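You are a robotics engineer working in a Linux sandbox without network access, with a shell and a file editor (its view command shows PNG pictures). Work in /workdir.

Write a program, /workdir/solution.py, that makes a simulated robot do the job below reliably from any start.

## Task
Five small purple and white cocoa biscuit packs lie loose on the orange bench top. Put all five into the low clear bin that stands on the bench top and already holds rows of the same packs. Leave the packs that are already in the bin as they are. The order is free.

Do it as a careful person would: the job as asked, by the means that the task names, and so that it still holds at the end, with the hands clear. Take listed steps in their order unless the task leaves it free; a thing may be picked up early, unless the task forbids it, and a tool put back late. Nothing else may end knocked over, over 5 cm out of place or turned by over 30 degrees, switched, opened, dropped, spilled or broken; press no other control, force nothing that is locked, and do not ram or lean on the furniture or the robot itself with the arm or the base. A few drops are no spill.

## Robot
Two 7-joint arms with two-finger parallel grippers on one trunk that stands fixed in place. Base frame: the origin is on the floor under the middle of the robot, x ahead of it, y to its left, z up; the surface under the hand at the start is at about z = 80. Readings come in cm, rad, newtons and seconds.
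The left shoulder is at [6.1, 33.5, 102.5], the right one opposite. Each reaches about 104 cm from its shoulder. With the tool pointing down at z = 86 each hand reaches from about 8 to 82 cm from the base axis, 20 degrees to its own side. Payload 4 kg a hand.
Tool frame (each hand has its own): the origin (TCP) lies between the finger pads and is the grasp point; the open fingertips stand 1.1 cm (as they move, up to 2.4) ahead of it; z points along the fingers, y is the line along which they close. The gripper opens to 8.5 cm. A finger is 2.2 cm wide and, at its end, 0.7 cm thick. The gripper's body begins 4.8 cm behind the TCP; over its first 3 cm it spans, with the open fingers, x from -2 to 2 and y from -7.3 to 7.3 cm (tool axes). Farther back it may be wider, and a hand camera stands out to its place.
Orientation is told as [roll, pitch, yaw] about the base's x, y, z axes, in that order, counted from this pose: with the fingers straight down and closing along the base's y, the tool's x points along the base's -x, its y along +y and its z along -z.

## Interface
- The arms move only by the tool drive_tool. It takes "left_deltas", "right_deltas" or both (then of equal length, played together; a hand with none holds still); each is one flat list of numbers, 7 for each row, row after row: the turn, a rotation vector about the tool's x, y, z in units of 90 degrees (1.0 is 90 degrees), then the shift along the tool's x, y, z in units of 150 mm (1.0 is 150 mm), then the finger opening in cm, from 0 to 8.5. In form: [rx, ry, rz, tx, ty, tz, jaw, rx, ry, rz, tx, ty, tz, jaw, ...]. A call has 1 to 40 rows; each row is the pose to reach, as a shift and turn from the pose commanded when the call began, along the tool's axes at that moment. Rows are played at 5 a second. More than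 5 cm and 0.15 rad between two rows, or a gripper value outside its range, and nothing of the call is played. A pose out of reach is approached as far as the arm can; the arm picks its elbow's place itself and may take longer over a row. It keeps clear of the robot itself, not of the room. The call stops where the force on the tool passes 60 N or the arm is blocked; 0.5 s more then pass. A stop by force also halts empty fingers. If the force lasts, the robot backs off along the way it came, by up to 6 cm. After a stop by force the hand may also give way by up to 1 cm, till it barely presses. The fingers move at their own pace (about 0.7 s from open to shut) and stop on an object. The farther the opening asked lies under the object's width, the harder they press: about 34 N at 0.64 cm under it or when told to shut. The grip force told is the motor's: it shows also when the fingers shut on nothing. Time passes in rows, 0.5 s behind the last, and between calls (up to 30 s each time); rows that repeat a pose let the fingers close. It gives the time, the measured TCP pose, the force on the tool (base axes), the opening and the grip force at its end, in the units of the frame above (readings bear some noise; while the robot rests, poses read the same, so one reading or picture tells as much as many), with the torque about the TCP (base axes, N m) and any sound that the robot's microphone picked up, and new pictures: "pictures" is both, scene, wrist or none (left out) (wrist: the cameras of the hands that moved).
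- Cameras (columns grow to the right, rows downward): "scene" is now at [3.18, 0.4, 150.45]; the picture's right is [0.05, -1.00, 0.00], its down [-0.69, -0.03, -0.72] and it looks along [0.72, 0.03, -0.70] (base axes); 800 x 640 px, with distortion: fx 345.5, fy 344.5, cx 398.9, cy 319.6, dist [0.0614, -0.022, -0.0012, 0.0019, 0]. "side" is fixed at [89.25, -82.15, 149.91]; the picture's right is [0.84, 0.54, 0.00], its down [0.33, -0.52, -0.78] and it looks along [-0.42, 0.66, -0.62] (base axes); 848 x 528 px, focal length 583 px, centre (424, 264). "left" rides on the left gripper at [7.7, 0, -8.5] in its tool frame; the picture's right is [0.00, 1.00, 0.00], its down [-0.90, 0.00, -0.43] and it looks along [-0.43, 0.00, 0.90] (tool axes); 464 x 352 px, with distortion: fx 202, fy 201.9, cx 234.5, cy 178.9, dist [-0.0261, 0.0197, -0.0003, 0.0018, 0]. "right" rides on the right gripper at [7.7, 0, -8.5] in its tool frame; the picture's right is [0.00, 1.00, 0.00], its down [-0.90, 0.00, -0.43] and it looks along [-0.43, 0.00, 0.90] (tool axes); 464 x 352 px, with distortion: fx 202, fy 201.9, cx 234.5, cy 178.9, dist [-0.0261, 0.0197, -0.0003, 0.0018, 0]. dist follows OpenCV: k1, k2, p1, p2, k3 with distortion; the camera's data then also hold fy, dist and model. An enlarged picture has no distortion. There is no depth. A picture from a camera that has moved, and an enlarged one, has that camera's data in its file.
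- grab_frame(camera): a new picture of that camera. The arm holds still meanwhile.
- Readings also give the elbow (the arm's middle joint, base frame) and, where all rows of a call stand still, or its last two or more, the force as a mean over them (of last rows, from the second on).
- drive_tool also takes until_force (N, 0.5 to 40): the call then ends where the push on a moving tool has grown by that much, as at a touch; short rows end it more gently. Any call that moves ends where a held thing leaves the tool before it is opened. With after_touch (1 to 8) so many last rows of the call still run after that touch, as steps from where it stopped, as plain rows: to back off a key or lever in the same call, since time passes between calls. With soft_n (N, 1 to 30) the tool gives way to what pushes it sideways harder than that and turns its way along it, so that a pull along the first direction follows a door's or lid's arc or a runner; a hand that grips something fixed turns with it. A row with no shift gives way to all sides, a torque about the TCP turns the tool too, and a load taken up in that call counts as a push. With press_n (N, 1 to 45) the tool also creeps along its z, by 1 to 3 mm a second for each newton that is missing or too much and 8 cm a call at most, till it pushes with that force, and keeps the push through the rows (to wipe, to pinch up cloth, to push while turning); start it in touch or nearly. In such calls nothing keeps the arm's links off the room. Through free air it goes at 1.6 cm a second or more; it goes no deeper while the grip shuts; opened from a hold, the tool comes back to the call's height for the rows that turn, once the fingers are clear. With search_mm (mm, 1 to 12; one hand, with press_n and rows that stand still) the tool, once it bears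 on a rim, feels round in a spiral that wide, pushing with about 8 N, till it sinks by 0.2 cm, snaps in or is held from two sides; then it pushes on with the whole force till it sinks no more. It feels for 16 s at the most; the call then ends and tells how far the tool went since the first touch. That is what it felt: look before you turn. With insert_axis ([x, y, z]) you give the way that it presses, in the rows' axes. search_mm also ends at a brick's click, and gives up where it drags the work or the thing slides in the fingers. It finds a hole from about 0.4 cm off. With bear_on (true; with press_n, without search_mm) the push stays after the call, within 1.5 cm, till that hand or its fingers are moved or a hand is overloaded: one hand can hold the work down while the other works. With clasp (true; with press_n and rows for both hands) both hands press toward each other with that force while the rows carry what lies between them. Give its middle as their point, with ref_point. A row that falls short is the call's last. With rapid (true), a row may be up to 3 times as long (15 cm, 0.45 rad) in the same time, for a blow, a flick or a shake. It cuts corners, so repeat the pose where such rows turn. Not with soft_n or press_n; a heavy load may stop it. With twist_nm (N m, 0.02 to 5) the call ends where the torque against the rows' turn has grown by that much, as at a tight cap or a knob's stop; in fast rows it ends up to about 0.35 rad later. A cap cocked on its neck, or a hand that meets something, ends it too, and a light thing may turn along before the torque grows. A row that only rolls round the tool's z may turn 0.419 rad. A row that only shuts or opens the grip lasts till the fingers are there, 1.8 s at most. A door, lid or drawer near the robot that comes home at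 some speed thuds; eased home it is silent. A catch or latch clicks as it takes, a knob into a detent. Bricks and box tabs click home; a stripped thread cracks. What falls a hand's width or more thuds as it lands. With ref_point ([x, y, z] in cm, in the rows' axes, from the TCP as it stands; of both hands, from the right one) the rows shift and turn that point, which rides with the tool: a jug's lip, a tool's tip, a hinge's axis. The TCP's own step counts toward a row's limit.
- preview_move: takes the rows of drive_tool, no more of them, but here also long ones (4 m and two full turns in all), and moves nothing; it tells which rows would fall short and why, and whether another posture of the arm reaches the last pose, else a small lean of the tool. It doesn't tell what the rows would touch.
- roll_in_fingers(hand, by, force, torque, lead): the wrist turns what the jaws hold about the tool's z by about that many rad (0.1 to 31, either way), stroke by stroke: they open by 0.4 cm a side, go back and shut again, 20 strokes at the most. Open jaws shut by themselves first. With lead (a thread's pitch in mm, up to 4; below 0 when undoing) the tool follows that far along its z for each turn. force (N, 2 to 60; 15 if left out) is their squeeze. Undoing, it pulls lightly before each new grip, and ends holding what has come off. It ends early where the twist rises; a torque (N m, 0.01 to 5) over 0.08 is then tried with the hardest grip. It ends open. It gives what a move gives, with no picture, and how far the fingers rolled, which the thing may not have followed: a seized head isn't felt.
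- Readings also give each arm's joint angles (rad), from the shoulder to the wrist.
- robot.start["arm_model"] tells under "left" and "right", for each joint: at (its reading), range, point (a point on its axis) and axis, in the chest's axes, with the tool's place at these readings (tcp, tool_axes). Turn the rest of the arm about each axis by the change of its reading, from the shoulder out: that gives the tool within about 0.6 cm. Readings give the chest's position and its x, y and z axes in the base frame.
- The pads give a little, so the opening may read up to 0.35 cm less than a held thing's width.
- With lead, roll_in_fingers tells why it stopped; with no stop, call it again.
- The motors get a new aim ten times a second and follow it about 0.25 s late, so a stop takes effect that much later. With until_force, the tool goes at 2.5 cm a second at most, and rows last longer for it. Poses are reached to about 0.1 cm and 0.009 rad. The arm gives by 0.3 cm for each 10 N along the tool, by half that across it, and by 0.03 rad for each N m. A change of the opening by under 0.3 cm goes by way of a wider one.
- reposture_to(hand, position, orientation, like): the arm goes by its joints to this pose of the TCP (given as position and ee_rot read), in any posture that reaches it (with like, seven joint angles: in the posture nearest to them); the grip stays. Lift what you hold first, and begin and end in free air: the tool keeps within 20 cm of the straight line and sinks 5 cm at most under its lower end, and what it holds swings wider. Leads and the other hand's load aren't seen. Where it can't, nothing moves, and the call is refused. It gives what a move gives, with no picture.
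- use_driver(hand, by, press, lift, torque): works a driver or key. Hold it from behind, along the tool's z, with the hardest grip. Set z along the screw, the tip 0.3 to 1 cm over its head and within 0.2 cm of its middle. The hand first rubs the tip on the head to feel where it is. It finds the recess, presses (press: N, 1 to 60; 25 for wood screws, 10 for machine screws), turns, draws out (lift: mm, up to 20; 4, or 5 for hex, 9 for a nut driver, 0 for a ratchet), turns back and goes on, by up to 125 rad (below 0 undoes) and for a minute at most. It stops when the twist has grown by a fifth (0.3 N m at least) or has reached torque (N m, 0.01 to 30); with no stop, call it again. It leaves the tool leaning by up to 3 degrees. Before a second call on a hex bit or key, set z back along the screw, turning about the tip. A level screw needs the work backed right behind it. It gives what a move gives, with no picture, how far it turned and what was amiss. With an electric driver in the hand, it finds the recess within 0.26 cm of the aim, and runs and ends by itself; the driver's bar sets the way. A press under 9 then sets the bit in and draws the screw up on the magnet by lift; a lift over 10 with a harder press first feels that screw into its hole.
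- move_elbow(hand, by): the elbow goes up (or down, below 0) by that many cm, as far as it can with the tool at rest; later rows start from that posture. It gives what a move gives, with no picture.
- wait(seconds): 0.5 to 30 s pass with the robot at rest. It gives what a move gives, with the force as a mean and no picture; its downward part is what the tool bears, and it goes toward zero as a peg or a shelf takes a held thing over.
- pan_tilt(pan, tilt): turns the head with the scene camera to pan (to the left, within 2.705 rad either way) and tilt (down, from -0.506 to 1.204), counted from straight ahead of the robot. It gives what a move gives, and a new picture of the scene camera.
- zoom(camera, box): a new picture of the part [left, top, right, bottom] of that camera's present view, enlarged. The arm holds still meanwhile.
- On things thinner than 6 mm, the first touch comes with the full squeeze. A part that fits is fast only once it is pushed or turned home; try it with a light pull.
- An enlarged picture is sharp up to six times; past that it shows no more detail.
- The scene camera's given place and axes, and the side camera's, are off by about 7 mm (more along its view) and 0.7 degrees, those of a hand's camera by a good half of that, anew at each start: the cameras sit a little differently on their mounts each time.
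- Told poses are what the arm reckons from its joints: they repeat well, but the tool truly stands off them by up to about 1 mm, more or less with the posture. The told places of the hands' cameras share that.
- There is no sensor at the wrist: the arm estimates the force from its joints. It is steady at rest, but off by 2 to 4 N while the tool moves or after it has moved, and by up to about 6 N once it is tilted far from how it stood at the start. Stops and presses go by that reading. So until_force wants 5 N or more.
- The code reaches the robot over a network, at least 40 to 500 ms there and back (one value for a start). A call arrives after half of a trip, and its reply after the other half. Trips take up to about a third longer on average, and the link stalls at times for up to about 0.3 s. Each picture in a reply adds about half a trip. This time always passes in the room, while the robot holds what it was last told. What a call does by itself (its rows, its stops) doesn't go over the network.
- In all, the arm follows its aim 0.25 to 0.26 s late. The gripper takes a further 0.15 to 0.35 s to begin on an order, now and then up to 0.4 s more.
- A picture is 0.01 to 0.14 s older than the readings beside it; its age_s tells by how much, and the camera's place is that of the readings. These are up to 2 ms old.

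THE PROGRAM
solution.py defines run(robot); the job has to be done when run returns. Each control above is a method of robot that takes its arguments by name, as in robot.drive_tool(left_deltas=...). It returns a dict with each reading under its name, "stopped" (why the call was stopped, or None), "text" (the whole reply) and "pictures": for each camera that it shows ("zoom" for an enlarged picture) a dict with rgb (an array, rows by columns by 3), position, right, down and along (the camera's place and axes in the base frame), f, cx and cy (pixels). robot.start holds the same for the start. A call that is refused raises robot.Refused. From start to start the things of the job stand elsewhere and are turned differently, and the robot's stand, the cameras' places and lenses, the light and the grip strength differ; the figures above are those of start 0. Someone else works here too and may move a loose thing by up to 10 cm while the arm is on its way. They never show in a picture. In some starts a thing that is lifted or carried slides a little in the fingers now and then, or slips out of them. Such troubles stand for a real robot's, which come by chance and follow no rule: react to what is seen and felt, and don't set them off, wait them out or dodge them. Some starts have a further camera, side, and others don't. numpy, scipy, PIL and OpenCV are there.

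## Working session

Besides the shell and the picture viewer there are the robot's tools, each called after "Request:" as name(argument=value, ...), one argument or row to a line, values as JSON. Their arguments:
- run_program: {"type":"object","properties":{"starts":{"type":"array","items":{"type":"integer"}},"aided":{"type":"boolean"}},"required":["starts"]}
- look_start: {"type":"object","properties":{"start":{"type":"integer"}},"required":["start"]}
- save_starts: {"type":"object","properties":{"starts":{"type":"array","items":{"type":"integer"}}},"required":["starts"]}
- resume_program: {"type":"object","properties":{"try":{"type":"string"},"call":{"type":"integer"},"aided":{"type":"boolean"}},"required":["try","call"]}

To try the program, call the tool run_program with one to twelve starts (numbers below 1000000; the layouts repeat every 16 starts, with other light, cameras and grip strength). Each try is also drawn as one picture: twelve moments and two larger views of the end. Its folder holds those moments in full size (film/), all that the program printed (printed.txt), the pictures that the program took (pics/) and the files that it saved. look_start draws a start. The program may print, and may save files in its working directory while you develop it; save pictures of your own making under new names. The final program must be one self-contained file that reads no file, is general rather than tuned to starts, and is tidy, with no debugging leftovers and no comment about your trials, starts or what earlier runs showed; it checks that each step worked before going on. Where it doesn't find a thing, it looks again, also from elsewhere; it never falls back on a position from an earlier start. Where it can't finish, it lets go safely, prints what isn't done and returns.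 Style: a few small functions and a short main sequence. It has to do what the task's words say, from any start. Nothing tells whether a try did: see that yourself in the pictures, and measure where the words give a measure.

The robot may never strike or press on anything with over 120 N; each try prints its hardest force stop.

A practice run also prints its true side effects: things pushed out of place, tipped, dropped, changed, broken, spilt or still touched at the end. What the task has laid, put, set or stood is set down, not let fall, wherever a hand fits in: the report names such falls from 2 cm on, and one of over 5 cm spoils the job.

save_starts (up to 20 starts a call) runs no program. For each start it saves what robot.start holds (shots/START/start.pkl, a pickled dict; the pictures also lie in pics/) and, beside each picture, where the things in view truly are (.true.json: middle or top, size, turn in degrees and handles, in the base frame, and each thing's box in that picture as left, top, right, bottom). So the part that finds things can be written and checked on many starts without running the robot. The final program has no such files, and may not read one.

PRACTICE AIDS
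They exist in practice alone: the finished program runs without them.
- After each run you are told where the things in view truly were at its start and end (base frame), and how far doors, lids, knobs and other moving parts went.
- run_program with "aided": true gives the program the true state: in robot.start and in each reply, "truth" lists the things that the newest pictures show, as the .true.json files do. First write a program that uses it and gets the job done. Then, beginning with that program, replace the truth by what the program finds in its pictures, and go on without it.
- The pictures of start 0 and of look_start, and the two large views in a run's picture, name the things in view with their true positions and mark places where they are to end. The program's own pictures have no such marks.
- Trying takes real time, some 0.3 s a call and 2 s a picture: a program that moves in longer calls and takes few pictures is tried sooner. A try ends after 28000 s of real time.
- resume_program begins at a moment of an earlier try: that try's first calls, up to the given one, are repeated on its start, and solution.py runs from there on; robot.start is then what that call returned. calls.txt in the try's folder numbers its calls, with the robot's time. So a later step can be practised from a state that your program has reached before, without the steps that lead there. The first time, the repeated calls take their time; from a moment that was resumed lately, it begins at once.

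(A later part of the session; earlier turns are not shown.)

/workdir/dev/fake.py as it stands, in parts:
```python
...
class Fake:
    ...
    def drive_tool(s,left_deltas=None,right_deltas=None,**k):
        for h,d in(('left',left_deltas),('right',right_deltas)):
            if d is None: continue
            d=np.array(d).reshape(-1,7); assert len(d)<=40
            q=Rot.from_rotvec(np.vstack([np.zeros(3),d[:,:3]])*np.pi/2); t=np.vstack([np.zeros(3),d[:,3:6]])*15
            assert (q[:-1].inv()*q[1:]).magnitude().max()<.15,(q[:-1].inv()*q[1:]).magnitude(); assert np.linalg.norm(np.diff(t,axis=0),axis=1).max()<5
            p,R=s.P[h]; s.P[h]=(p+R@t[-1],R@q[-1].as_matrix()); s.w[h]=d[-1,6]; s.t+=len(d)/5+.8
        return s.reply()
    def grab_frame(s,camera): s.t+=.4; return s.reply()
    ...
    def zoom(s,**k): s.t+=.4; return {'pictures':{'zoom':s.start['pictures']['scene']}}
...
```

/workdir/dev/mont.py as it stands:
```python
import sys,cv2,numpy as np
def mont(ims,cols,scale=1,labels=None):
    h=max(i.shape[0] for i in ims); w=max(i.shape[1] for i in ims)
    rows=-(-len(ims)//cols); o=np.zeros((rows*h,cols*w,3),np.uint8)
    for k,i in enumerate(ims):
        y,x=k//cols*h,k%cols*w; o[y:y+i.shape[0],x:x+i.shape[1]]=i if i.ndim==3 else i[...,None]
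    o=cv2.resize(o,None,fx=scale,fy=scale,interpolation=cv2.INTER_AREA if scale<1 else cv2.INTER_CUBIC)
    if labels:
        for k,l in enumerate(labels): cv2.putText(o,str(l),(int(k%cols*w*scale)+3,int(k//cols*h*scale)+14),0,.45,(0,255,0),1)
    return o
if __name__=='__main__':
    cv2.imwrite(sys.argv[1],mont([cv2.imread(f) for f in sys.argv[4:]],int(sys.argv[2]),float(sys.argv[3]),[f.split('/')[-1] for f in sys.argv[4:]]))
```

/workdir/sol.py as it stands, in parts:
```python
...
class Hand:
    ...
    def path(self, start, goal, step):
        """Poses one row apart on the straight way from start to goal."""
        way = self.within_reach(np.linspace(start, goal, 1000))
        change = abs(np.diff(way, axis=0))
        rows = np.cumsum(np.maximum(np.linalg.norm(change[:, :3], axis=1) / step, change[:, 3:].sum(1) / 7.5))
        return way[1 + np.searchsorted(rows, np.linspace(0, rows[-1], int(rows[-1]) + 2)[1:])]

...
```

View /workdir/runs/005_start0/film.png

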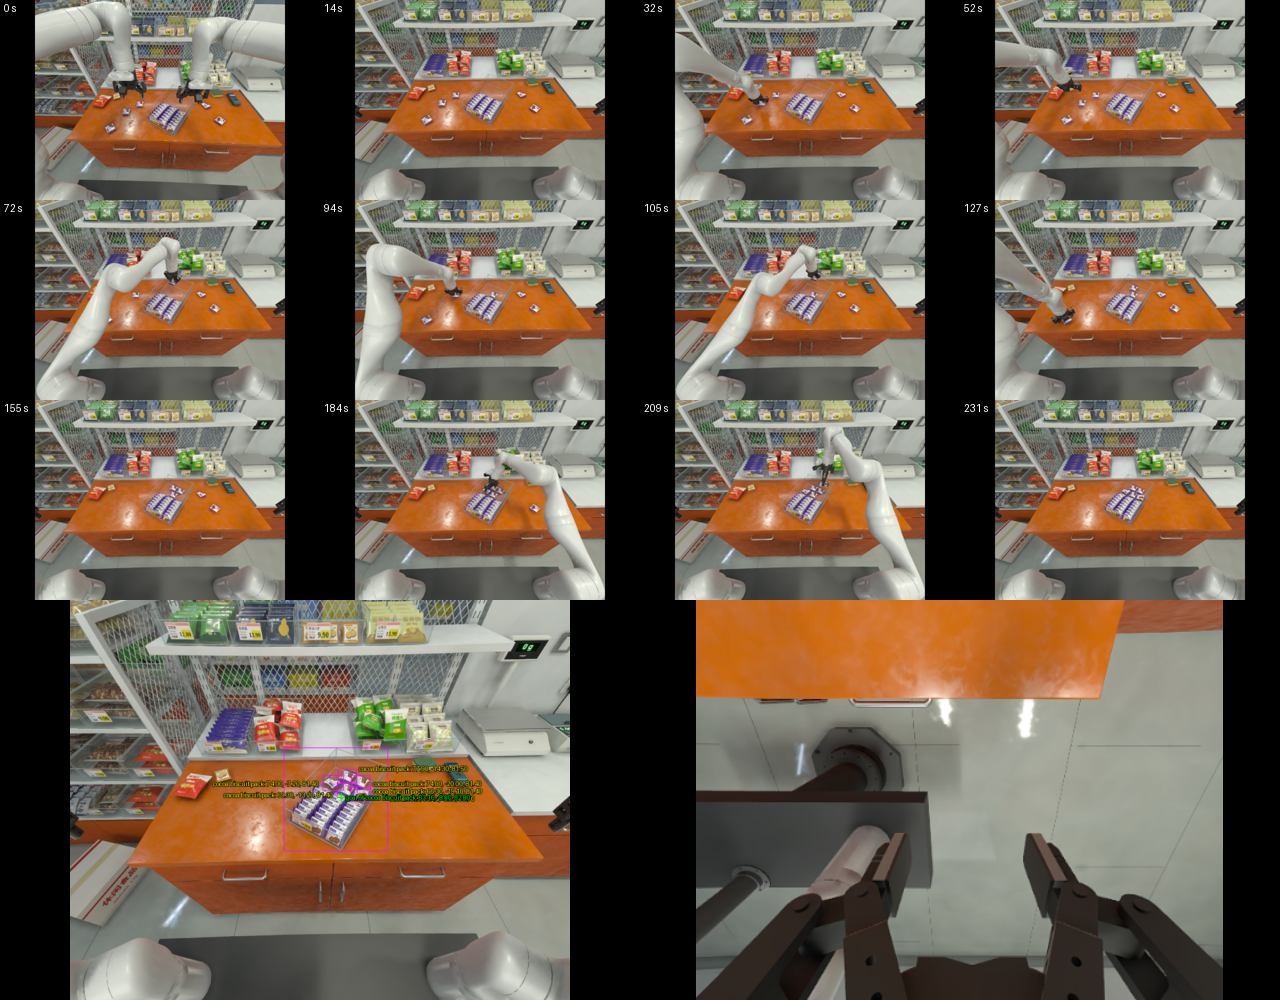

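```bash
cd /workdir; cat runs/005_start0/printed.txt | head -150; cat > dev/lg.py <<'E'
import pickle
def load(run):
    f=open(f'/workdir/runs/{run}/log.pkl','rb'); L=[]
    while 1:
        try: L.append(pickle.load(f))
        except EOFError: return L
E
python3 - <<'E'
import sys; sys.path.insert(0,'/workdir/dev')
from lg import load
L=load('005_start2')
for i in (0,3,4,5): print(i,'\n'.join(l for l in L[i][2]['text'].split('\n') if 'chest' not in l and 'force' not in l and 'torque' not in l)[:1500])
E
```

```text
  #1 grab_frame {'camera': 'left'}
offset left [0.376, 0.031, 0.047]
  #2 grab_frame {'camera': 'right'}
offset right [-0.056, -0.3, -0.161]
  7.0 left [ 3.0000e+01  5.5020e+01  1.0995e+02  3.0000e-02 -1.1000e-01 -0.0000e+00] 8.51 0.1 [0.7, -0.9, -1.1] None
  12.7 right [ 3.0000e+01 -5.4990e+01  1.1006e+02  3.0000e-02  1.7000e-01 -0.0000e+00] 8.51 0.2 [-0.7, 2.0, 0.2] None
  #5 pan_tilt {'pan': 0.0, 'tilt': 0.85}
  #6 zoom {'camera': 'scene', 'box': [156, 198, 643, 473]}
  #7 zoom {'camera': 'scene', 'box': [307, 230, 569, 410]}
bin [ 62.64  -7.76 -31.7 ] 0.363
  #8 zoom {'camera': 'scene', 'box': [0, 205, 369, 448]}
  #9 zoom {'camera': 'scene', 'box': [199, 207, 599, 446]}
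  #10 zoom {'camera': 'scene', 'box': [428, 204, 800, 449]}
loose [[ 44.1   38.16  40.     0.66]
 [ 60.06  30.94   0.     0.61]
 [ 69.18  21.06   0.     0.59]
 [ 69.94 -36.48  24.     0.46]
 [ 54.36 -43.1  132.     0.7 ]]
  24.8 left [ 5.957e+01  3.098e+01  9.714e+01  9.000e-02  2.011e+01 -6.000e-02] 7.44 0.1 [0.5, -0.8, -1.5] None
  #12 grab_frame {'camera': 'left'}
pack [61.26 30.04  0.    0.53] grasp 0.0 [60.8 30.  82.7  0.  20.   0. ] 7.4
  28.9 left [60.92 29.95 86.56  0.21 20.   -0.11] 7.44 0.1 [1.0, 0.0, -0.1] None
  31.5 left [60.77 30.1  82.62 -0.38 20.   -0.11] 7.44 0.1 [1.1, 0.7, -0.1] None
  #15 grab_frame {'camera': 'left'}
shows 0.83
  34.5 left [60.8  30.05 82.75 -0.32 20.11 -0.11] 3.84 0.2 [-0.1, -0.2, -1.4] None
  36.5 left [6.078e+01 3.001e+01 9.694e+01 3.000e-02 2.000e+01 4.000e-01] 3.81 0.1 [1.2, -0.6, -1.1] None
  #18 grab_frame {'camera': 'left'}
shows 0.34
Looking again: the pack did not come along
  40.4 left [ 3.0090e+01  5.5070e+01  1.1007e+02 -9.0000e-02  0.0000e+00 -1.7000e-01] 3.81 0.1 [0.4, 1.3, -1.0] None
  #20 pan_tilt {'pan': 0.0, 'tilt': 0.85}
  #21 zoom {'camera': 'scene', 'box': [156, 198, 643, 473]}
  #22 zoom {'camera': 'scene', 'box': [307, 230, 569, 410]}
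bin [ 62.64  -7.76 -31.7 ] 0.363
  #23 zoom {'camera': 'scene', 'box': [0, 205, 369, 448]}
  #24 zoom {'camera': 'scene', 'box': [199, 207, 599, 446]}
  #25 zoom {'camera': 'scene', 'box': [428, 204, 800, 449]}
loose [[ 44.1   38.16  40.     0.66]
 [ 59.68  31.32   0.     0.52]
 [ 69.18  21.06   0.     0.59]
 [ 69.94 -36.48  24.     0.46]
 [ 54.36 -43.1  132.     0.7 ]]
  52.2 left [ 5.923e+01  3.142e+01  9.701e+01 -9.000e-02  1.982e+01 -1.100e-01] 7.44 0.0 [-1.0, -0.1, -0.7] None
  #27 grab_frame {'camera': 'left'}
pack [61.18 30.12  0.    0.49] grasp 0.0 [60.7 30.1 82.7  0.  20.   0. ] 7.4
  56.3 left [ 6.081e+01  3.003e+01  8.665e+01  2.000e-02  2.011e+01 -0.000e+00] 7.39 0.0 [1.5, -0.5, 0.0] None
  59.0 left [60.64 30.17 82.62 -0.09 20.11  0.11] 7.39 0.2 [0.1, 0.1, -0.5] None
  #30 grab_frame {'camera': 'left'}
shows 0.83
  65.2 left [60.64 30.18 82.66 -0.09 20.11  0.11] 3.84 0.2 [0.4, 0.9, -0.1] None
  67.3 left [ 6.079e+01  3.011e+01  9.700e+01 -9.000e-02  1.982e+01  1.100e-01] 3.84 0.5 [0.4, -0.5, -1.5] None
  #33 grab_frame {'camera': 'left'}
shows 0.89
  71.8 left [ 69.21 -11.61  96.9  -31.2   20.    -0.11] 3.84 0.4 [1.7, -0.2, -1.9] None
  #35 grab_frame {'camera': 'left'}
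shows 0.89
bin [ 62.97  -8.97 -32.5 ] 0.239
release [ 69.3 -13.   83.3 -32.5  20.    0. ] lying [ 7.9 -0.   0.   1.4] [[ 69.6 -13.2  81.4]]
  73.7 left [ 69.25 -12.95  94.38 -32.92  20.     0.11] 3.84 0.0 [1.0, -1.2, -0.3] None
  79.2 left [ 69.24 -13.06  83.27 -32.41  20.11   0.11] 3.84 0.6 [0.1, -1.3, 0.5] None
  80.8 left [ 69.23 -13.06  83.26 -32.41  20.11   0.11] 6.43 0.0 [1.1, -1.1, 0.2] None
  82.8 left [ 69.22 -12.99  96.97 -32.41  19.82  -0.23] 6.43 0.0 [0.1, -0.8, -1.3] None
  #40 grab_frame {'camera': 'left'}
shows 0.94
  87.5 left [ 6.871e+01  2.105e+01  9.700e+01  3.000e-02  2.011e+01 -2.300e-01] 7.44 0.0 [0.8, -1.0, -0.9] None
  #42 grab_frame {'camera': 'left'}
pack [70.23 20.01  0.    0.53] grasp 0.1 [69.8 20.  82.7  0.  20.   0. ] 7.4
  91.0 left [69.92 20.1  86.7  -0.09 20.11 -0.  ] 7.44 0.1 [0.8, -0.5, -0.2] None
  93.6 left [ 6.976e+01  2.006e+01  8.269e+01  2.000e-02  2.011e+01 -0.000e+00] 7.44 0.1 [0.6, -1.9, 0.2] None
  #45 grab_frame {'camera': 'left'}
shows 0.86
  96.6 left [ 6.975e+01  2.006e+01  8.271e+01  2.000e-02  2.011e+01 -0.000e+00] 3.81 1.4 [0.8, -1.3, -0.7] None
  98.6 left [ 6.978e+01  1.994e+01  9.690e+01  2.000e-02  1.988e+01 -0.000e+00] 3.81 0.3 [0.9, -0.4, -0.7] None
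  #48 grab_frame {'camera': 'left'}
shows 0.83
  102.7 left [ 76.56 -13.59  96.85 -32.29  30.08   0.17] 3.76 0.4 [0.4, -0.9, -1.7] None
  #50 grab_frame {'camera': 'left'}
shows 0.83
bin [ 64.77  -9.44 -33.3 ] 0.151
release [ 78.3 -14.2  83.4 -33.3  30.    0. ] lying [14.7  3.4  0.   1.4] [[ 78.9 -14.7  81.4]]
  104.8 left [ 78.34 -14.22  94.35 -33.61  32.09   0.11] 3.76 0.6 [1.2, -1.2, -0.8] None
  110.2 left [ 78.24 -14.32  83.43 -32.86  30.02  -0.17] 3.81 0.5 [0.1, -0.4, 0.0] None
  111.9 left [ 78.23 -14.32  83.41 -32.86  30.02  -0.29] 6.4 0.0 [0.7, 0.0, -0.3] None
  113.9 left [ 78.3  -14.14  96.96 -33.61  33.63  -0.  ] 6.4 0.1 [0.2, -2.0, -2.2] None
  #55 grab_frame {'camera': 'left'}
shows 0.91
  120.3 left [43.71 37.86 97.13 39.91 15.01 -0.17] 7.39 0.0 [0.0, -1.0, -0.9] None
  #57 grab_frame {'camera': 'left'}
pack [45.45 37.56 40.    0.46] grasp 0.6 [45.2 37.3 82.6 40.  15.   0. ] 7.4
  123.7 left [45.23 37.38 86.57 40.2  15.18  0.17] 7.39 0.1 [0.6, 1.4, 0.4] None
  126.4 left [45.22 37.36 82.66 39.91 14.9  -0.  ] 7.39 0.1 [0.6, 0.9, -0.3] None
  #60 grab_frame {'camera': 'left'}
shows 0.8
  128.5 left [45.23 37.35 82.71 39.91 15.01 -0.  ] 3.81 0.8 [0.4, 0.6, -0.5] None
  130.6 left [45.18 37.31 96.97 39.91 15.01 -0.11] 3.81 0.4 [0.8, 0.3, -1.4] None
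  #63 grab_frame {'camera': 'left'}
shows 0.83
  136.6 left [ 74.45 -19.74  96.8  -33.04  34.72  -0.23] 3.81 0.1 [0.8, -1.0, -1.9] None
  #65 grab_frame {'camera': 'left'}
shows 0.83
bin [ 63.11  -8.97 -32.9 ] 0.118
release [ 72.8 -19.3  83.5 -32.9  35.    0. ] lying [14.7 -3.4 -0.   1.4] [[ 73.6 -19.8  81.4]]
  138.5 left [ 72.88 -19.19  94.61 -33.09  35.29  -0.  ] 3.81 0.3 [0.2, -1.0, -2.2] None
  144.0 left [ 72.76 -19.27  83.48 -32.69  34.84  -0.  ] 3.81 0.6 [-0.5, -0.5, -0.3] None
  145.4 left [ 72.75 -19.28  83.44 -32.69  34.72  -0.  ] 6.4 0.0 [-0.7, 0.1, -0.5] None
  147.4 left [ 72.71 -19.26  97.05 -32.98  35.01   0.4 ] 6.4 0.1 [0.8, -1.0, -0.8] None
  #70 grab_frame {'camera': 'left'}
shows 0.91
  154.5 left [ 3.0160e+01  5.5230e+01  1.0966e+02 -9.0000e-02  1.7000e-01 -4.0000e-01] 6.4 0.1 [1.3, 0.5, -1.0] None
  158.3 right [ 69.87 -36.53  96.79  24.1    4.7   -0.11] 7.44 0.1 [-0.5, 1.6, -1.0] None
  #73 grab_frame {'camera': 'right'}
bin [ 63.17  -8.7  -33.3 ] 0.102
pack [ 70.09 -37.83  24.     0.56] grasp 0.1 [ 70.  -37.9  82.5  24.    5.    0. ] 7.4
  161.7 right [ 69.93 -37.9   86.63  24.1    4.98   0.34] 7.44 0.0 [0.1, -0.5, 0.6] None
  164.3 right [ 70.03 -37.86  82.46  23.7    4.98  -0.11] 7.39 0.1 [-0.7, 1.9, 2.3] None
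  #76 grab_frame {'camera': 'right'}
shows 0.83
  170.6 right [ 70.05 -37.86  82.53  23.7    5.1   -0.11] 3.84 0.6 [0.4, 0.2, 1.9] None
  173.2 right [ 69.93 -37.85  96.98  24.21   5.21  -0.17] 3.92 0.0 [0.9, 0.8, -1.5] None
  #79 grab_frame {'camera': 'right'}
shows 0.86
  176.9 right [74.46 -8.36 96.92 41.69 15.99 13.41] 3.71 0.7 [1.2, -0.1, 0.1] None
  #81 grab_frame {'camera': 'right'}
shows 0.86
bin [ 62.84  -8.63 -33.2 ] 0.271
release [74.1 -8.3 83.6 41.8 15.  14. ] lying [ 8.9  7.  76.2  1.4] [[74.1 -7.6 81.4]]
  178.8 right [74.12 -8.32 94.72 41.8  15.13 14.32] 3.71 1.2 [-0.1, 0.3, -0.7] None
  184.2 right [74.11 -8.25 83.56 41.92 14.78 13.98] 3.71 0.4 [-0.5, 0.6, 1.8] None
  185.8 right [74.1  -8.25 83.65 41.92 14.78 13.98] 6.4 0.0 [-0.2, -1.5, -0.1] None
  187.9 right [74.1  -8.25 96.88 41.4  15.18 13.52] 6.4 0.0 [1.2, 0.0, -0.3] None
  #86 grab_frame {'camera': 'right'}
shows 0.89
  192.9 right [ 54.33 -43.09  96.79 -47.88   5.1    0.52] 7.39 0.1 [1.2, 1.2, -1.7] None
  #88 grab_frame {'camera': 'right'}
pack [ 54.36 -44.   132.     0.56] grasp 0.0 [ 54.3 -43.9  82.5 -48.    5.    0. ] 7.4
  196.4 right [ 54.31 -43.83  86.58 -48.28   4.81   0.11] 7.39 0.1 [0.5, 0.3, -1.1] None
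  199.0 right [ 54.27 -43.93  82.47 -47.7    5.1   -0.29] 7.39 0.1 [0.2, 0.9, 2.2] None
  #91 grab_frame {'camera': 'right'}
shows 0.74
  201.3 right [ 54.29 -43.95  82.54 -47.7    5.1   -0.17] 3.84 1.1 [-0.1, 1.2, 1.6] None
  203.3 right [ 54.26 -43.87  96.96 -47.7    5.21  -0.17] 3.84 0.6 [-0.1, 0.2, 0.5] None
  #94 grab_frame {'camera': 'right'}
shows 0.86
  209.1 right [ 67.11 -19.36  97.04  71.6   -2.18  10.03] 3.84 0.3 [1.1, -0.3, 1.2] None
  #96 grab_frame {'camera': 'right'}
shows 0.94
bin [ 62.98  -8.36 -33.  ] 0.132
release [ 67.1 -19.   83.5  72.   -5.   14. ] lying [  8.9  -7.  -73.8   1.4] [[ 66.6 -19.1  81.4]]
  211.0 right [ 67.13 -19.07  94.6   71.88  -3.78  11.12] 3.84 0.3 [-0.1, 0.8, -0.8] None
0 clock: 0.0
left_position: [41.12, 20.56, 113.87]
left_ee_rot: [0.0, -0.002, 0.0]
left_width: 8.51
left_joint angles: [-0.459, 0.274, -1.077, 1.388, 0.241, 1.618, 2.553]
left_elbow: [15.41, 38.58, 143.08]
right_position: [33.07, -55.21, 115.95]
right_ee_rot: [-0.004, 0.003, 0.002]
right_width: 8.51
right_joint angles: [-0.599, 0.086, 0.098, 1.407, -0.003, 1.649, -2.443]
right_elbow: [8.7, -35.5, 144.38]
head pan, tilt: [0.014, 1.011]
3 clock: 6.3
left_position: [30.01, 55.07, 110.02]
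left_ee_rot: [0.005, 0.0, -3.138]
left_width: 8.51
left_joint angles: [-1.089, 0.047, -0.356, 1.641, 0.012, 1.461, 0.73]
left_elbow: [6.3, 34.82, 144.5]
right_position: [33.07, -55.21, 115.94]
right_ee_rot: [-0.004, 0.003, 0.002]
right_width: 8.51
right_joint angles: [-0.599, 0.086, 0.099, 1.407, -0.003, 1.649, -2.442]
right_elbow: [8.7, -35.5, 144.38]
left joints allow a turn about the tool's z of: [2.269, -3.665]
head pan, tilt: [0.014, 1.011]
4 clock: 12.6
left_position: [30.01, 55.05, 110.02]
left_ee_rot: [0.003, 0.0, -3.142]
left_width: 8.51
left_joint angles: [-1.087, 0.047, -0.356, 1.641, 0.014, 1.459, 0.73]
left_elbow: [6.3, 34.82, 144.5]
right_position: [31.19, -55.12, 112.42]
right_ee_rot: [0.004, -0.002, -1.751]
right_width: 8.51
right_joint angles: [0.209, 0.867, 2.232, 1.585, -0.749, 2.046, -3.058]
right_elbow: [38.01, -27.79, 129.3]
right hand out of reach, approached as far as the arm can: row 15 (row 15: joint 6, 7 at its end (1 is at the shoulder); short by 0.1 cm and 0.122 rad)
right joints allow a turn about the tool's z of: [0.0, -6.283]
head pan, tilt: [0.014, 1.011]
5 clock: 13.4
left_position: [30.01, 55.06, 110.01]
left_ee_rot: [0.003, 0.0, -3.142]
left_width: 8.51
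left_joint angles: [-1.087, 0.047, -0.356, 1.641, 0.014, 1.459, 0.73]
left_elbow: [6.3, 34.82, 144.5]
right_position: [31.19, -55.12, 112.43]
right_ee_rot: [0.003, -0.002, -1.76]
right_width: 8.51
right_joint angles: [0.209, 0.867, 2.232, 1.585, -0.75, 2.047, -3.065]
right_elbow: [38.11, -27.8, 129.3]
right hand out of reach, approached as far as the arm can: row 1 (row 1: joint 6, 7 at its end (1 is at the shoulder); short by 0.2 cm and 0.122 rad)
right joints allow a turn about the tool's z of: [0.0, -6.283]
head pan, tilt: [0.014, 1.011]
```

```bash
cd /workdir && ls runs/005_start0/pics | grep png | tr '\n' ' '; python3 - <<'E'
import sys; sys.path.insert(0,'/workdir/dev')
from lg import load; from mont import mont; import cv2
L=load('005_start0')
ids=[12,15,18,27,30,33,35,40,48,50,55,65]
cv2.imwrite('v/a.png',mont([list(L[i][2]['pictures'].values())[0]['rgb'][...,::-1] for i in ids],4,1,ids))
for i in (12,15,18,27,33,35,40): print(i,[t for t in L[i][2]['truth'] if 'cocoa' in t['name'] and ('corners' in t or abs(t['centre'][1]-30)<3)][:2])
E
```

```text
000_left.png 000_right.png 000_scene.png 000_side.png 001_left.png 002_right.png 007_scene.png 008_zoom.png 009_zoom.png 010_zoom.png 011_zoom.png 012_zoom.png 015_left.png 019_left.png 023_left.png 025_scene.png 026_zoom.png 027_zoom.png 028_zoom.png 029_zoom.png 030_zoom.png 033_left.png 037_left.png 041_left.png 044_left.png 050_left.png 053_left.png 057_left.png 061_left.png 063_left.png 070_left.png 073_left.png 076_left.png 080_left.png 083_left.png 089_left.png 093_right.png 097_right.png 101_right.png 103_right.png 109_right.png 111_right.png 115_right.png 118_right.png 121_right.png 127_right.png 129_scene.png 130_zoom.png 131_zoom.png 132_zoom.png 133_zoom.png 134_zoom.png 12 [{'name': 'cocoa biscuit pack',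 'centre': [61.0, 30.0, 81.0], 'size': [5.8, 7.6, 2.1], 'yaw': -90.0, 'tilt': 0, 'foot_top_z': [80.0, 82.1]}]
15 [{'name': 'cocoa biscuit pack', 'centre': [61.0, 30.0, 81.0], 'size': [5.8, 7.6, 2.1], 'yaw': -90.0, 'tilt': 0, 'foot_top_z': [80.0, 82.1]}]
18 [{'name': 'cocoa biscuit pack', 'centre': [60.9, 30.1, 81.0], 'corners': [[64.6, 27.3, 80.8], [64.6, 33.0, 81.1], [57.2, 33.0, 80.8], [57.2, 27.3, 80.9]], 'top_z': 82.1}]
27 [{'name': 'cocoa biscuit pack', 'centre': [60.9, 30.1, 81.0], 'corners': [[64.6, 27.3, 80.8], [64.6, 33.0, 81.1], [57.2, 33.0, 80.8], [57.2, 27.3, 80.9]], 'top_z': 82.1}]
33 [{'name': 'cocoa biscuit pack', 'centre': [61.0, 30.1, 95.2], 'corners': [[64.6, 27.1, 95.1], [64.7, 32.9, 95.2], [57.4, 33.0, 95.2], [57.5, 27.2, 95.3]], 'top_z': 96.4}]
35 [{'name': 'cocoa biscuit pack', 'centre': [69.3, -11.8, 95.1], 'corners': [[73.9, -11.3, 95.1], [67.8, -7.5, 95.2], [64.7, -12.3, 95.3], [70.7, -16.2, 94.9]], 'top_z': 96.3}]
40 [{'name': 'cocoa biscuit pack', 'centre': [69.3, -13.2, 81.4], 'corners': [[74.0, -12.9, 81.5], [67.8, -8.7, 81.5], [64.6, -13.4, 81.3], [70.8, -17.6, 81.2]], 'top_z': 82.4}]
```

View /workdir/v/a.png

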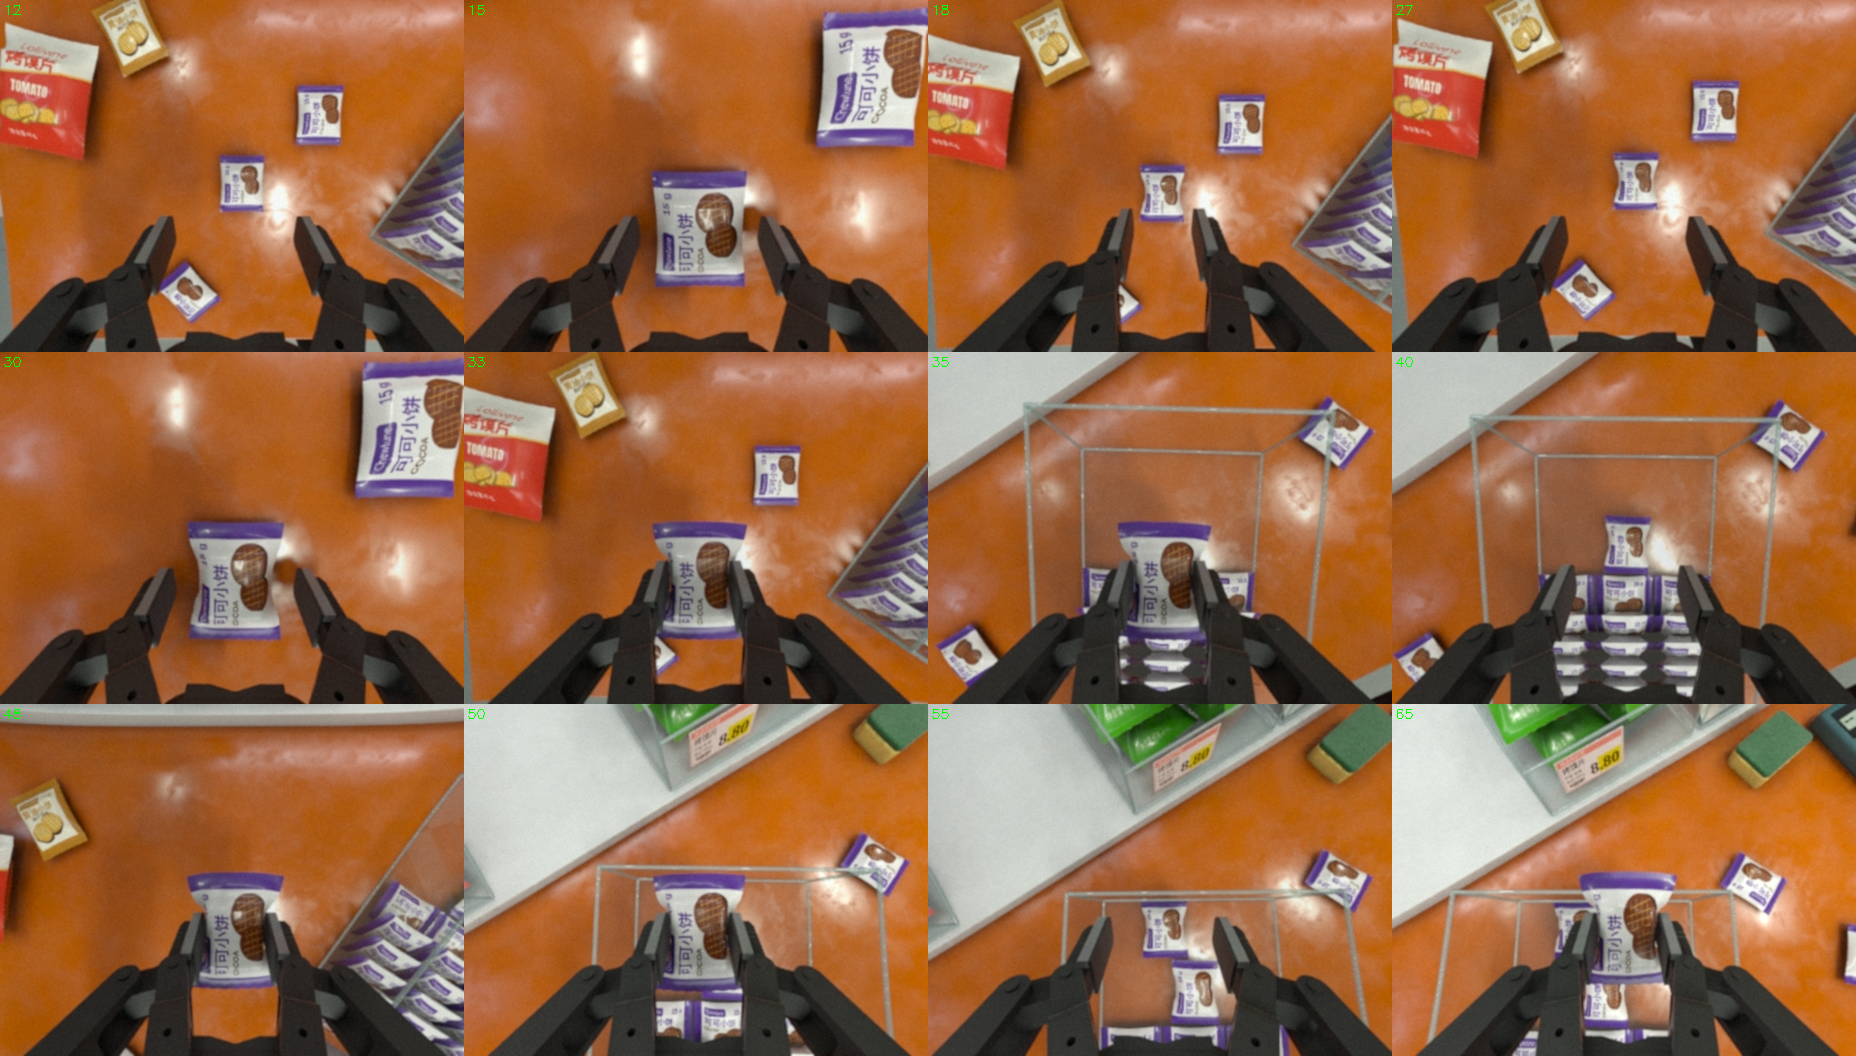

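```bash
cd /workdir && cat > solution.py <<'E'
import numpy as np
def run(robot):
    up=np.array([np.sin(np.radians(20)),0,-np.cos(np.radians(20))])
    def show(r,tag):
        t=[t for t in r.get('truth',[]) if 'cocoa' in t['name'] and abs(t['centre'][1]-30)<3]
        print(tag,r['clock'],r['left_position'],r['left_width'],r['left_finger_force'],r['stopped'],t)
        print('    ',[l for l in r['text'].split('\n') if not l.startswith(('left_','right_','chest','head','clock'))])
    J=3.8
    show(robot.drive_tool(left_deltas=[0,0,0,0,0,0,J],pictures='wrist'),'grip')
    for d,n in ((2.4,1),(2.4,1),(9.6,4)):
        show(robot.drive_tool(left_deltas=[float(v) for k in range(1,n+1) for v in [0,0,0,*(up*d*k/n/15),J]],pictures='wrist'),'lift')
E
```

```text
(no output)
```

Request:
resume_program(
  try="runs/005_start0",
  call=15,
  aided=true,
)

```text
start 0: the program ran to its end; ended at 39 s after 4 calls; force stops 0; side effects: none; picture: runs/006_start0/film.png
truly, at the start (base frame, cm): cocoa biscuit pack middle [70.1, -37.9, 81.0], turned -66.0 degrees; biscuit bin middle [63.1, -8.8, 85.7], turned -123.0 degrees; cocoa biscuit pack middle [70.0, 20.0, 81.0], turned -90.0 degrees; cocoa biscuit pack middle [61.0, 30.0, 81.0], turned -90.0 degrees; cocoa biscuit pack middle [45.3, 37.5, 81.0], turned -49.0 degrees; cocoa biscuit pack middle [54.3, -44.1, 81.0], turned 43.0 degrees; cocoa biscuit pack middle [47.1, -7.7, 82.7], turned 147.0 degrees; cocoa biscuit pack middle [49.3, -9.1, 82.7], turned 147.0 degrees; cocoa biscuit pack middle [44.8, -6.2, 82.7], turned 147.0 degrees; cocoa biscuit pack middle [51.6, -10.6, 82.7], turned 147.0 degrees; cocoa biscuit pack middle [53.9, -12.1, 82.6], turned 147.0 degrees; cocoa biscuit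 pack middle [56.4, -13.7, 82.3], turned 147.0 degrees; cocoa biscuit pack middle [51.3, -1.2, 82.7], turned 147.0 degrees; cocoa biscuit pack middle [53.5, -2.7, 82.7], turned 147.0 degrees; cocoa biscuit pack middle [49.1, 0.3, 82.7], turned 147.0 degrees; cocoa biscuit pack middle [55.8, -4.1, 82.7], turned 147.0 degrees
truly, at the end (base frame, cm): cocoa biscuit pack middle [70.1, -37.9, 81.0], turned -66.0 degrees; biscuit bin middle [63.1, -8.8, 85.7], turned -123.0 degrees; cocoa biscuit pack middle [70.0, 20.0, 81.0], turned -90.0 degrees; cocoa biscuit pack middle [61.1, 30.1, 81.0]; cocoa biscuit pack middle [45.3, 37.5, 81.0], turned -49.0 degrees; cocoa biscuit pack middle [54.3, -44.1, 81.0], turned 43.0 degrees; cocoa biscuit pack middle [53.3, 6.8, 82.7], turned 147.0 degrees; butter biscuit pack middle [80.0, 44.0, 81.0], turned -65.0 degrees; cocoa biscuit pack middle [55.5, 5.3, 82.7], turned 147.0 degrees; cocoa biscuit pack middle [57.7, 3.9, 82.7], turned 147.0 degrees; tomato rusk bag middle [72.0, 54.0, 82.3], turned -102.0 degrees; cocoa biscuit pack middle [60.0, 2.5, 82.7], turned 147.0 degrees; cocoa biscuit pack middle [62.3, 0.9, 82.6], turned 147.0 degrees; left bench drawer middle [57.0, 28.0, 64.5], slid to 0.0 (shut 0.0, open 38.0); cocoa biscuit pack middle [64.8, -0.7, 82.3], turned 147.0 degrees; cocoa biscuit pack middle [49.1, 0.3, 82.7], turned 147.0 degrees
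truly, parts that move: left bench drawer slides from 0 (shut) to 380 (open) mm: 0 at the start, 0 to 0 on the way, 0 at the end
grip 34.5 [60.81, 30.06, 82.77] 3.84 0.4 None [{'name': 'cocoa biscuit pack', 'centre': [61.1, 30.1, 81.1], 'corners': [[64.8, 27.3, 80.9], [64.5, 33.0, 80.9], [57.4, 32.9, 80.9], [57.5, 27.2, 81.0]], 'top_z': 82.4}]
     ["left joints allow a turn about the tool's z of: [4.189, -4.014]"]
lift 35.7 [60.78, 30.07, 85.15] 3.81 0.1 None [{'name': 'cocoa biscuit pack', 'centre': [61.1, 30.1, 81.1], 'corners': [[64.9, 32.9, 81.1], [57.6, 33.1, 80.9], [57.4, 27.4, 81.0], [64.7, 27.1, 80.9]], 'top_z': 82.2}]
     ["left joints allow a turn about the tool's z of: [4.189, -4.014]"]
lift 36.9 [60.75, 30.07, 87.55] 3.81 0.1 None [{'name': 'cocoa biscuit pack', 'centre': [61.1, 30.1, 81.0], 'corners': [[64.9, 32.9, 81.1], [57.5, 33.1, 80.8], [57.3, 27.4, 80.9], [64.7, 27.1, 80.8]], 'top_z': 82.1}]
     ["left joints allow a turn about the tool's z of: [4.014, -4.014]"]
lift 38.6 [60.72, 30.06, 97.21] 3.84 0.1 None [{'name': 'cocoa biscuit pack', 'centre': [61.1, 30.1, 81.0], 'corners': [[64.9, 32.9, 81.1], [57.5, 33.1, 81.1], [57.3, 27.4, 80.9], [64.7, 27.1, 80.8]], 'top_z': 82.1}]
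     ["left joints allow a turn about the tool's z of: [4.014, -3.84]"]
```

```bash
cd /workdir && cat > solution.py <<'E'
import numpy as np
def run(robot):
    up=np.array([np.sin(np.radians(20)),0,-np.cos(np.radians(20))])
    def show(r,tag):
        t=[t for t in r.get('truth',[]) if 'cocoa' in t['name'] and abs(t['centre'][1]-30)<3]
        print(tag,r['clock'],r['left_position'],r['left_width'],r['left_finger_force'],r['left_wrist_force'],r['stopped'],t)
    J=3.0
    show(robot.drive_tool(left_deltas=[0,0,0,0,0,0,J],pictures='wrist'),'grip')
    for d,n in ((2.4,1),(4.8,2)):
        show(robot.drive_tool(left_deltas=[float(v) for k in range(1,n+1) for v in [0,0,0,*(up*d*k/n/15),J]],pictures='wrist'),'lift')
    sd=robot.grab_frame(camera='side')['pictures']['side']; d=np.array([61,30,88])-sd['position']; u,w=sd['cx']+sd['f']*(d@sd['right'])/(d@sd['along']),sd['cy']+sd['f']*(d@sd['down'])/(d@sd['along'])
    robot.zoom(camera='side',box=[int(u-60),int(w-40),int(u+60),int(w+40)])
    show(robot.drive_tool(left_deltas=[float(v) for k in (1,1,0,0,1,1,0,0) for v in [0,0,0,*(up*k*.8),J]],rapid=True,pictures='wrist'),'shake')
E
```

```text
(no output)
```

Request:
resume_program(
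  try="runs/005_start0",
  call=15,
  aided=true,
)

```text
start 0: the program ran to its end; ended at 41 s after 6 calls; force stops 0; side effects: cocoa is still touched; picture: runs/007_start0/film.png
truly, at the start (base frame, cm): cocoa biscuit pack middle [70.1, -37.9, 81.0], turned -66.0 degrees; biscuit bin middle [63.1, -8.8, 85.7], turned -123.0 degrees; cocoa biscuit pack middle [70.0, 20.0, 81.0], turned -90.0 degrees; cocoa biscuit pack middle [61.0, 30.0, 81.0], turned -90.0 degrees; cocoa biscuit pack middle [45.3, 37.5, 81.0], turned -49.0 degrees; cocoa biscuit pack middle [54.3, -44.1, 81.0], turned 43.0 degrees; cocoa biscuit pack middle [47.1, -7.7, 82.7], turned 147.0 degrees; cocoa biscuit pack middle [49.3, -9.1, 82.7], turned 147.0 degrees; cocoa biscuit pack middle [44.8, -6.2, 82.7], turned 147.0 degrees; cocoa biscuit pack middle [51.6, -10.6, 82.7], turned 147.0 degrees; cocoa biscuit pack middle [53.9, -12.1, 82.6], turned 147.0 degrees; cocoa biscuit pack middle [56.4, -13.7, 82.3], turned 147.0 degrees; cocoa biscuit pack middle [51.3, -1.2, 82.7], turned 147.0 degrees; cocoa biscuit pack middle [53.5, -2.7, 82.7], turned 147.0 degrees; cocoa biscuit pack middle [49.1, 0.3, 82.7], turned 147.0 degrees; cocoa biscuit pack middle [55.8, -4.1, 82.7], turned 147.0 degrees
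truly, at the end (base frame, cm): cocoa biscuit pack middle [70.1, -37.9, 81.0], turned -66.0 degrees; biscuit bin middle [63.1, -8.8, 85.7], turned -123.0 degrees; cocoa biscuit pack middle [70.0, 20.0, 81.0], turned -90.0 degrees; cocoa biscuit pack middle [61.1, 30.1, 88.2]; cocoa biscuit pack middle [45.3, 37.5, 81.0], turned -49.0 degrees; cocoa biscuit pack middle [54.3, -44.1, 81.0], turned 43.0 degrees; butter biscuit pack middle [80.0, 44.0, 81.0], turned -65.0 degrees; cocoa biscuit pack middle [53.3, 6.8, 82.7], turned 147.0 degrees; left bench drawer middle [57.0, 28.0, 64.5], slid to 0.0 (shut 0.0, open 38.0); cocoa biscuit pack middle [55.5, 5.3, 82.7], turned 147.0 degrees; cocoa biscuit pack middle [57.7, 3.9, 82.7], turned 147.0 degrees; tomato rusk bag middle [72.0, 54.0, 82.3], turned -102.0 degrees; cocoa biscuit pack middle [60.0, 2.5, 82.7], turned 147.0 degrees; cocoa biscuit pack middle [62.3, 0.9, 82.6], turned 147.0 degrees; cocoa biscuit pack middle [64.8, -0.7, 82.3], turned 147.0 degrees; cocoa biscuit pack middle [49.1, 0.3, 82.7], turned 147.0 degrees
truly, parts that move: left bench drawer slides from 0 (shut) to 380 (open) mm: 0 at the start, 0 to 0 on the way, 0 at the end
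grip 34.0 [60.81, 30.04, 82.8] 2.85 1.7 [-0.3, -0.8, 0.6] None [{'name': 'cocoa biscuit pack', 'centre': [61.1, 30.1, 81.2], 'corners': [[64.6, 27.3, 81.0], [64.2, 33.0, 81.0], [57.7, 32.9, 81.2], [57.8, 27.2, 81.2]], 'top_z': 82.7}]
lift 35.2 [60.76, 30.07, 85.1] 2.8 1.1 [1.3, -0.4, -1.7] None [{'name': 'cocoa biscuit pack', 'centre': [61.1, 30.1, 83.3], 'corners': [[64.6, 27.4, 83.2], [64.2, 33.0, 82.9], [57.7, 32.9, 83.4], [57.8, 27.2, 83.4]], 'top_z': 84.9}]
lift 36.5 [60.76, 30.1, 89.99] 2.8 1.2 [0.9, -1.1, -1.7] None [{'name': 'cocoa biscuit pack', 'centre': [61.1, 30.1, 88.2], 'corners': [[64.6, 27.4, 88.0], [64.2, 33.1, 87.8], [57.7, 32.9, 88.3], [57.8, 27.2, 88.3]], 'top_z': 89.7}]
shake 40.7 [60.79, 30.1, 89.99] 2.8 1.3 [-0.2, 0.2, -0.1] None [{'name': 'cocoa biscuit pack', 'centre': [61.1, 30.1, 88.2], 'corners': [[64.6, 27.4, 88.0], [64.2, 33.1, 88.1], [57.7, 32.9, 88.4], [57.7, 27.2, 88.3]], 'top_z': 89.7}]
```

```bash
cd /workdir; ls runs/007_start0/pics | grep png; python3 dev/mont.py v/a.png 3 0.7 $(ls runs/007_start0/pics/*.png | tail -3)
```

```text
022_left.png
023_left.png
024_left.png
025_left.png
027_side.png
028_zoom.png
029_left.png
```

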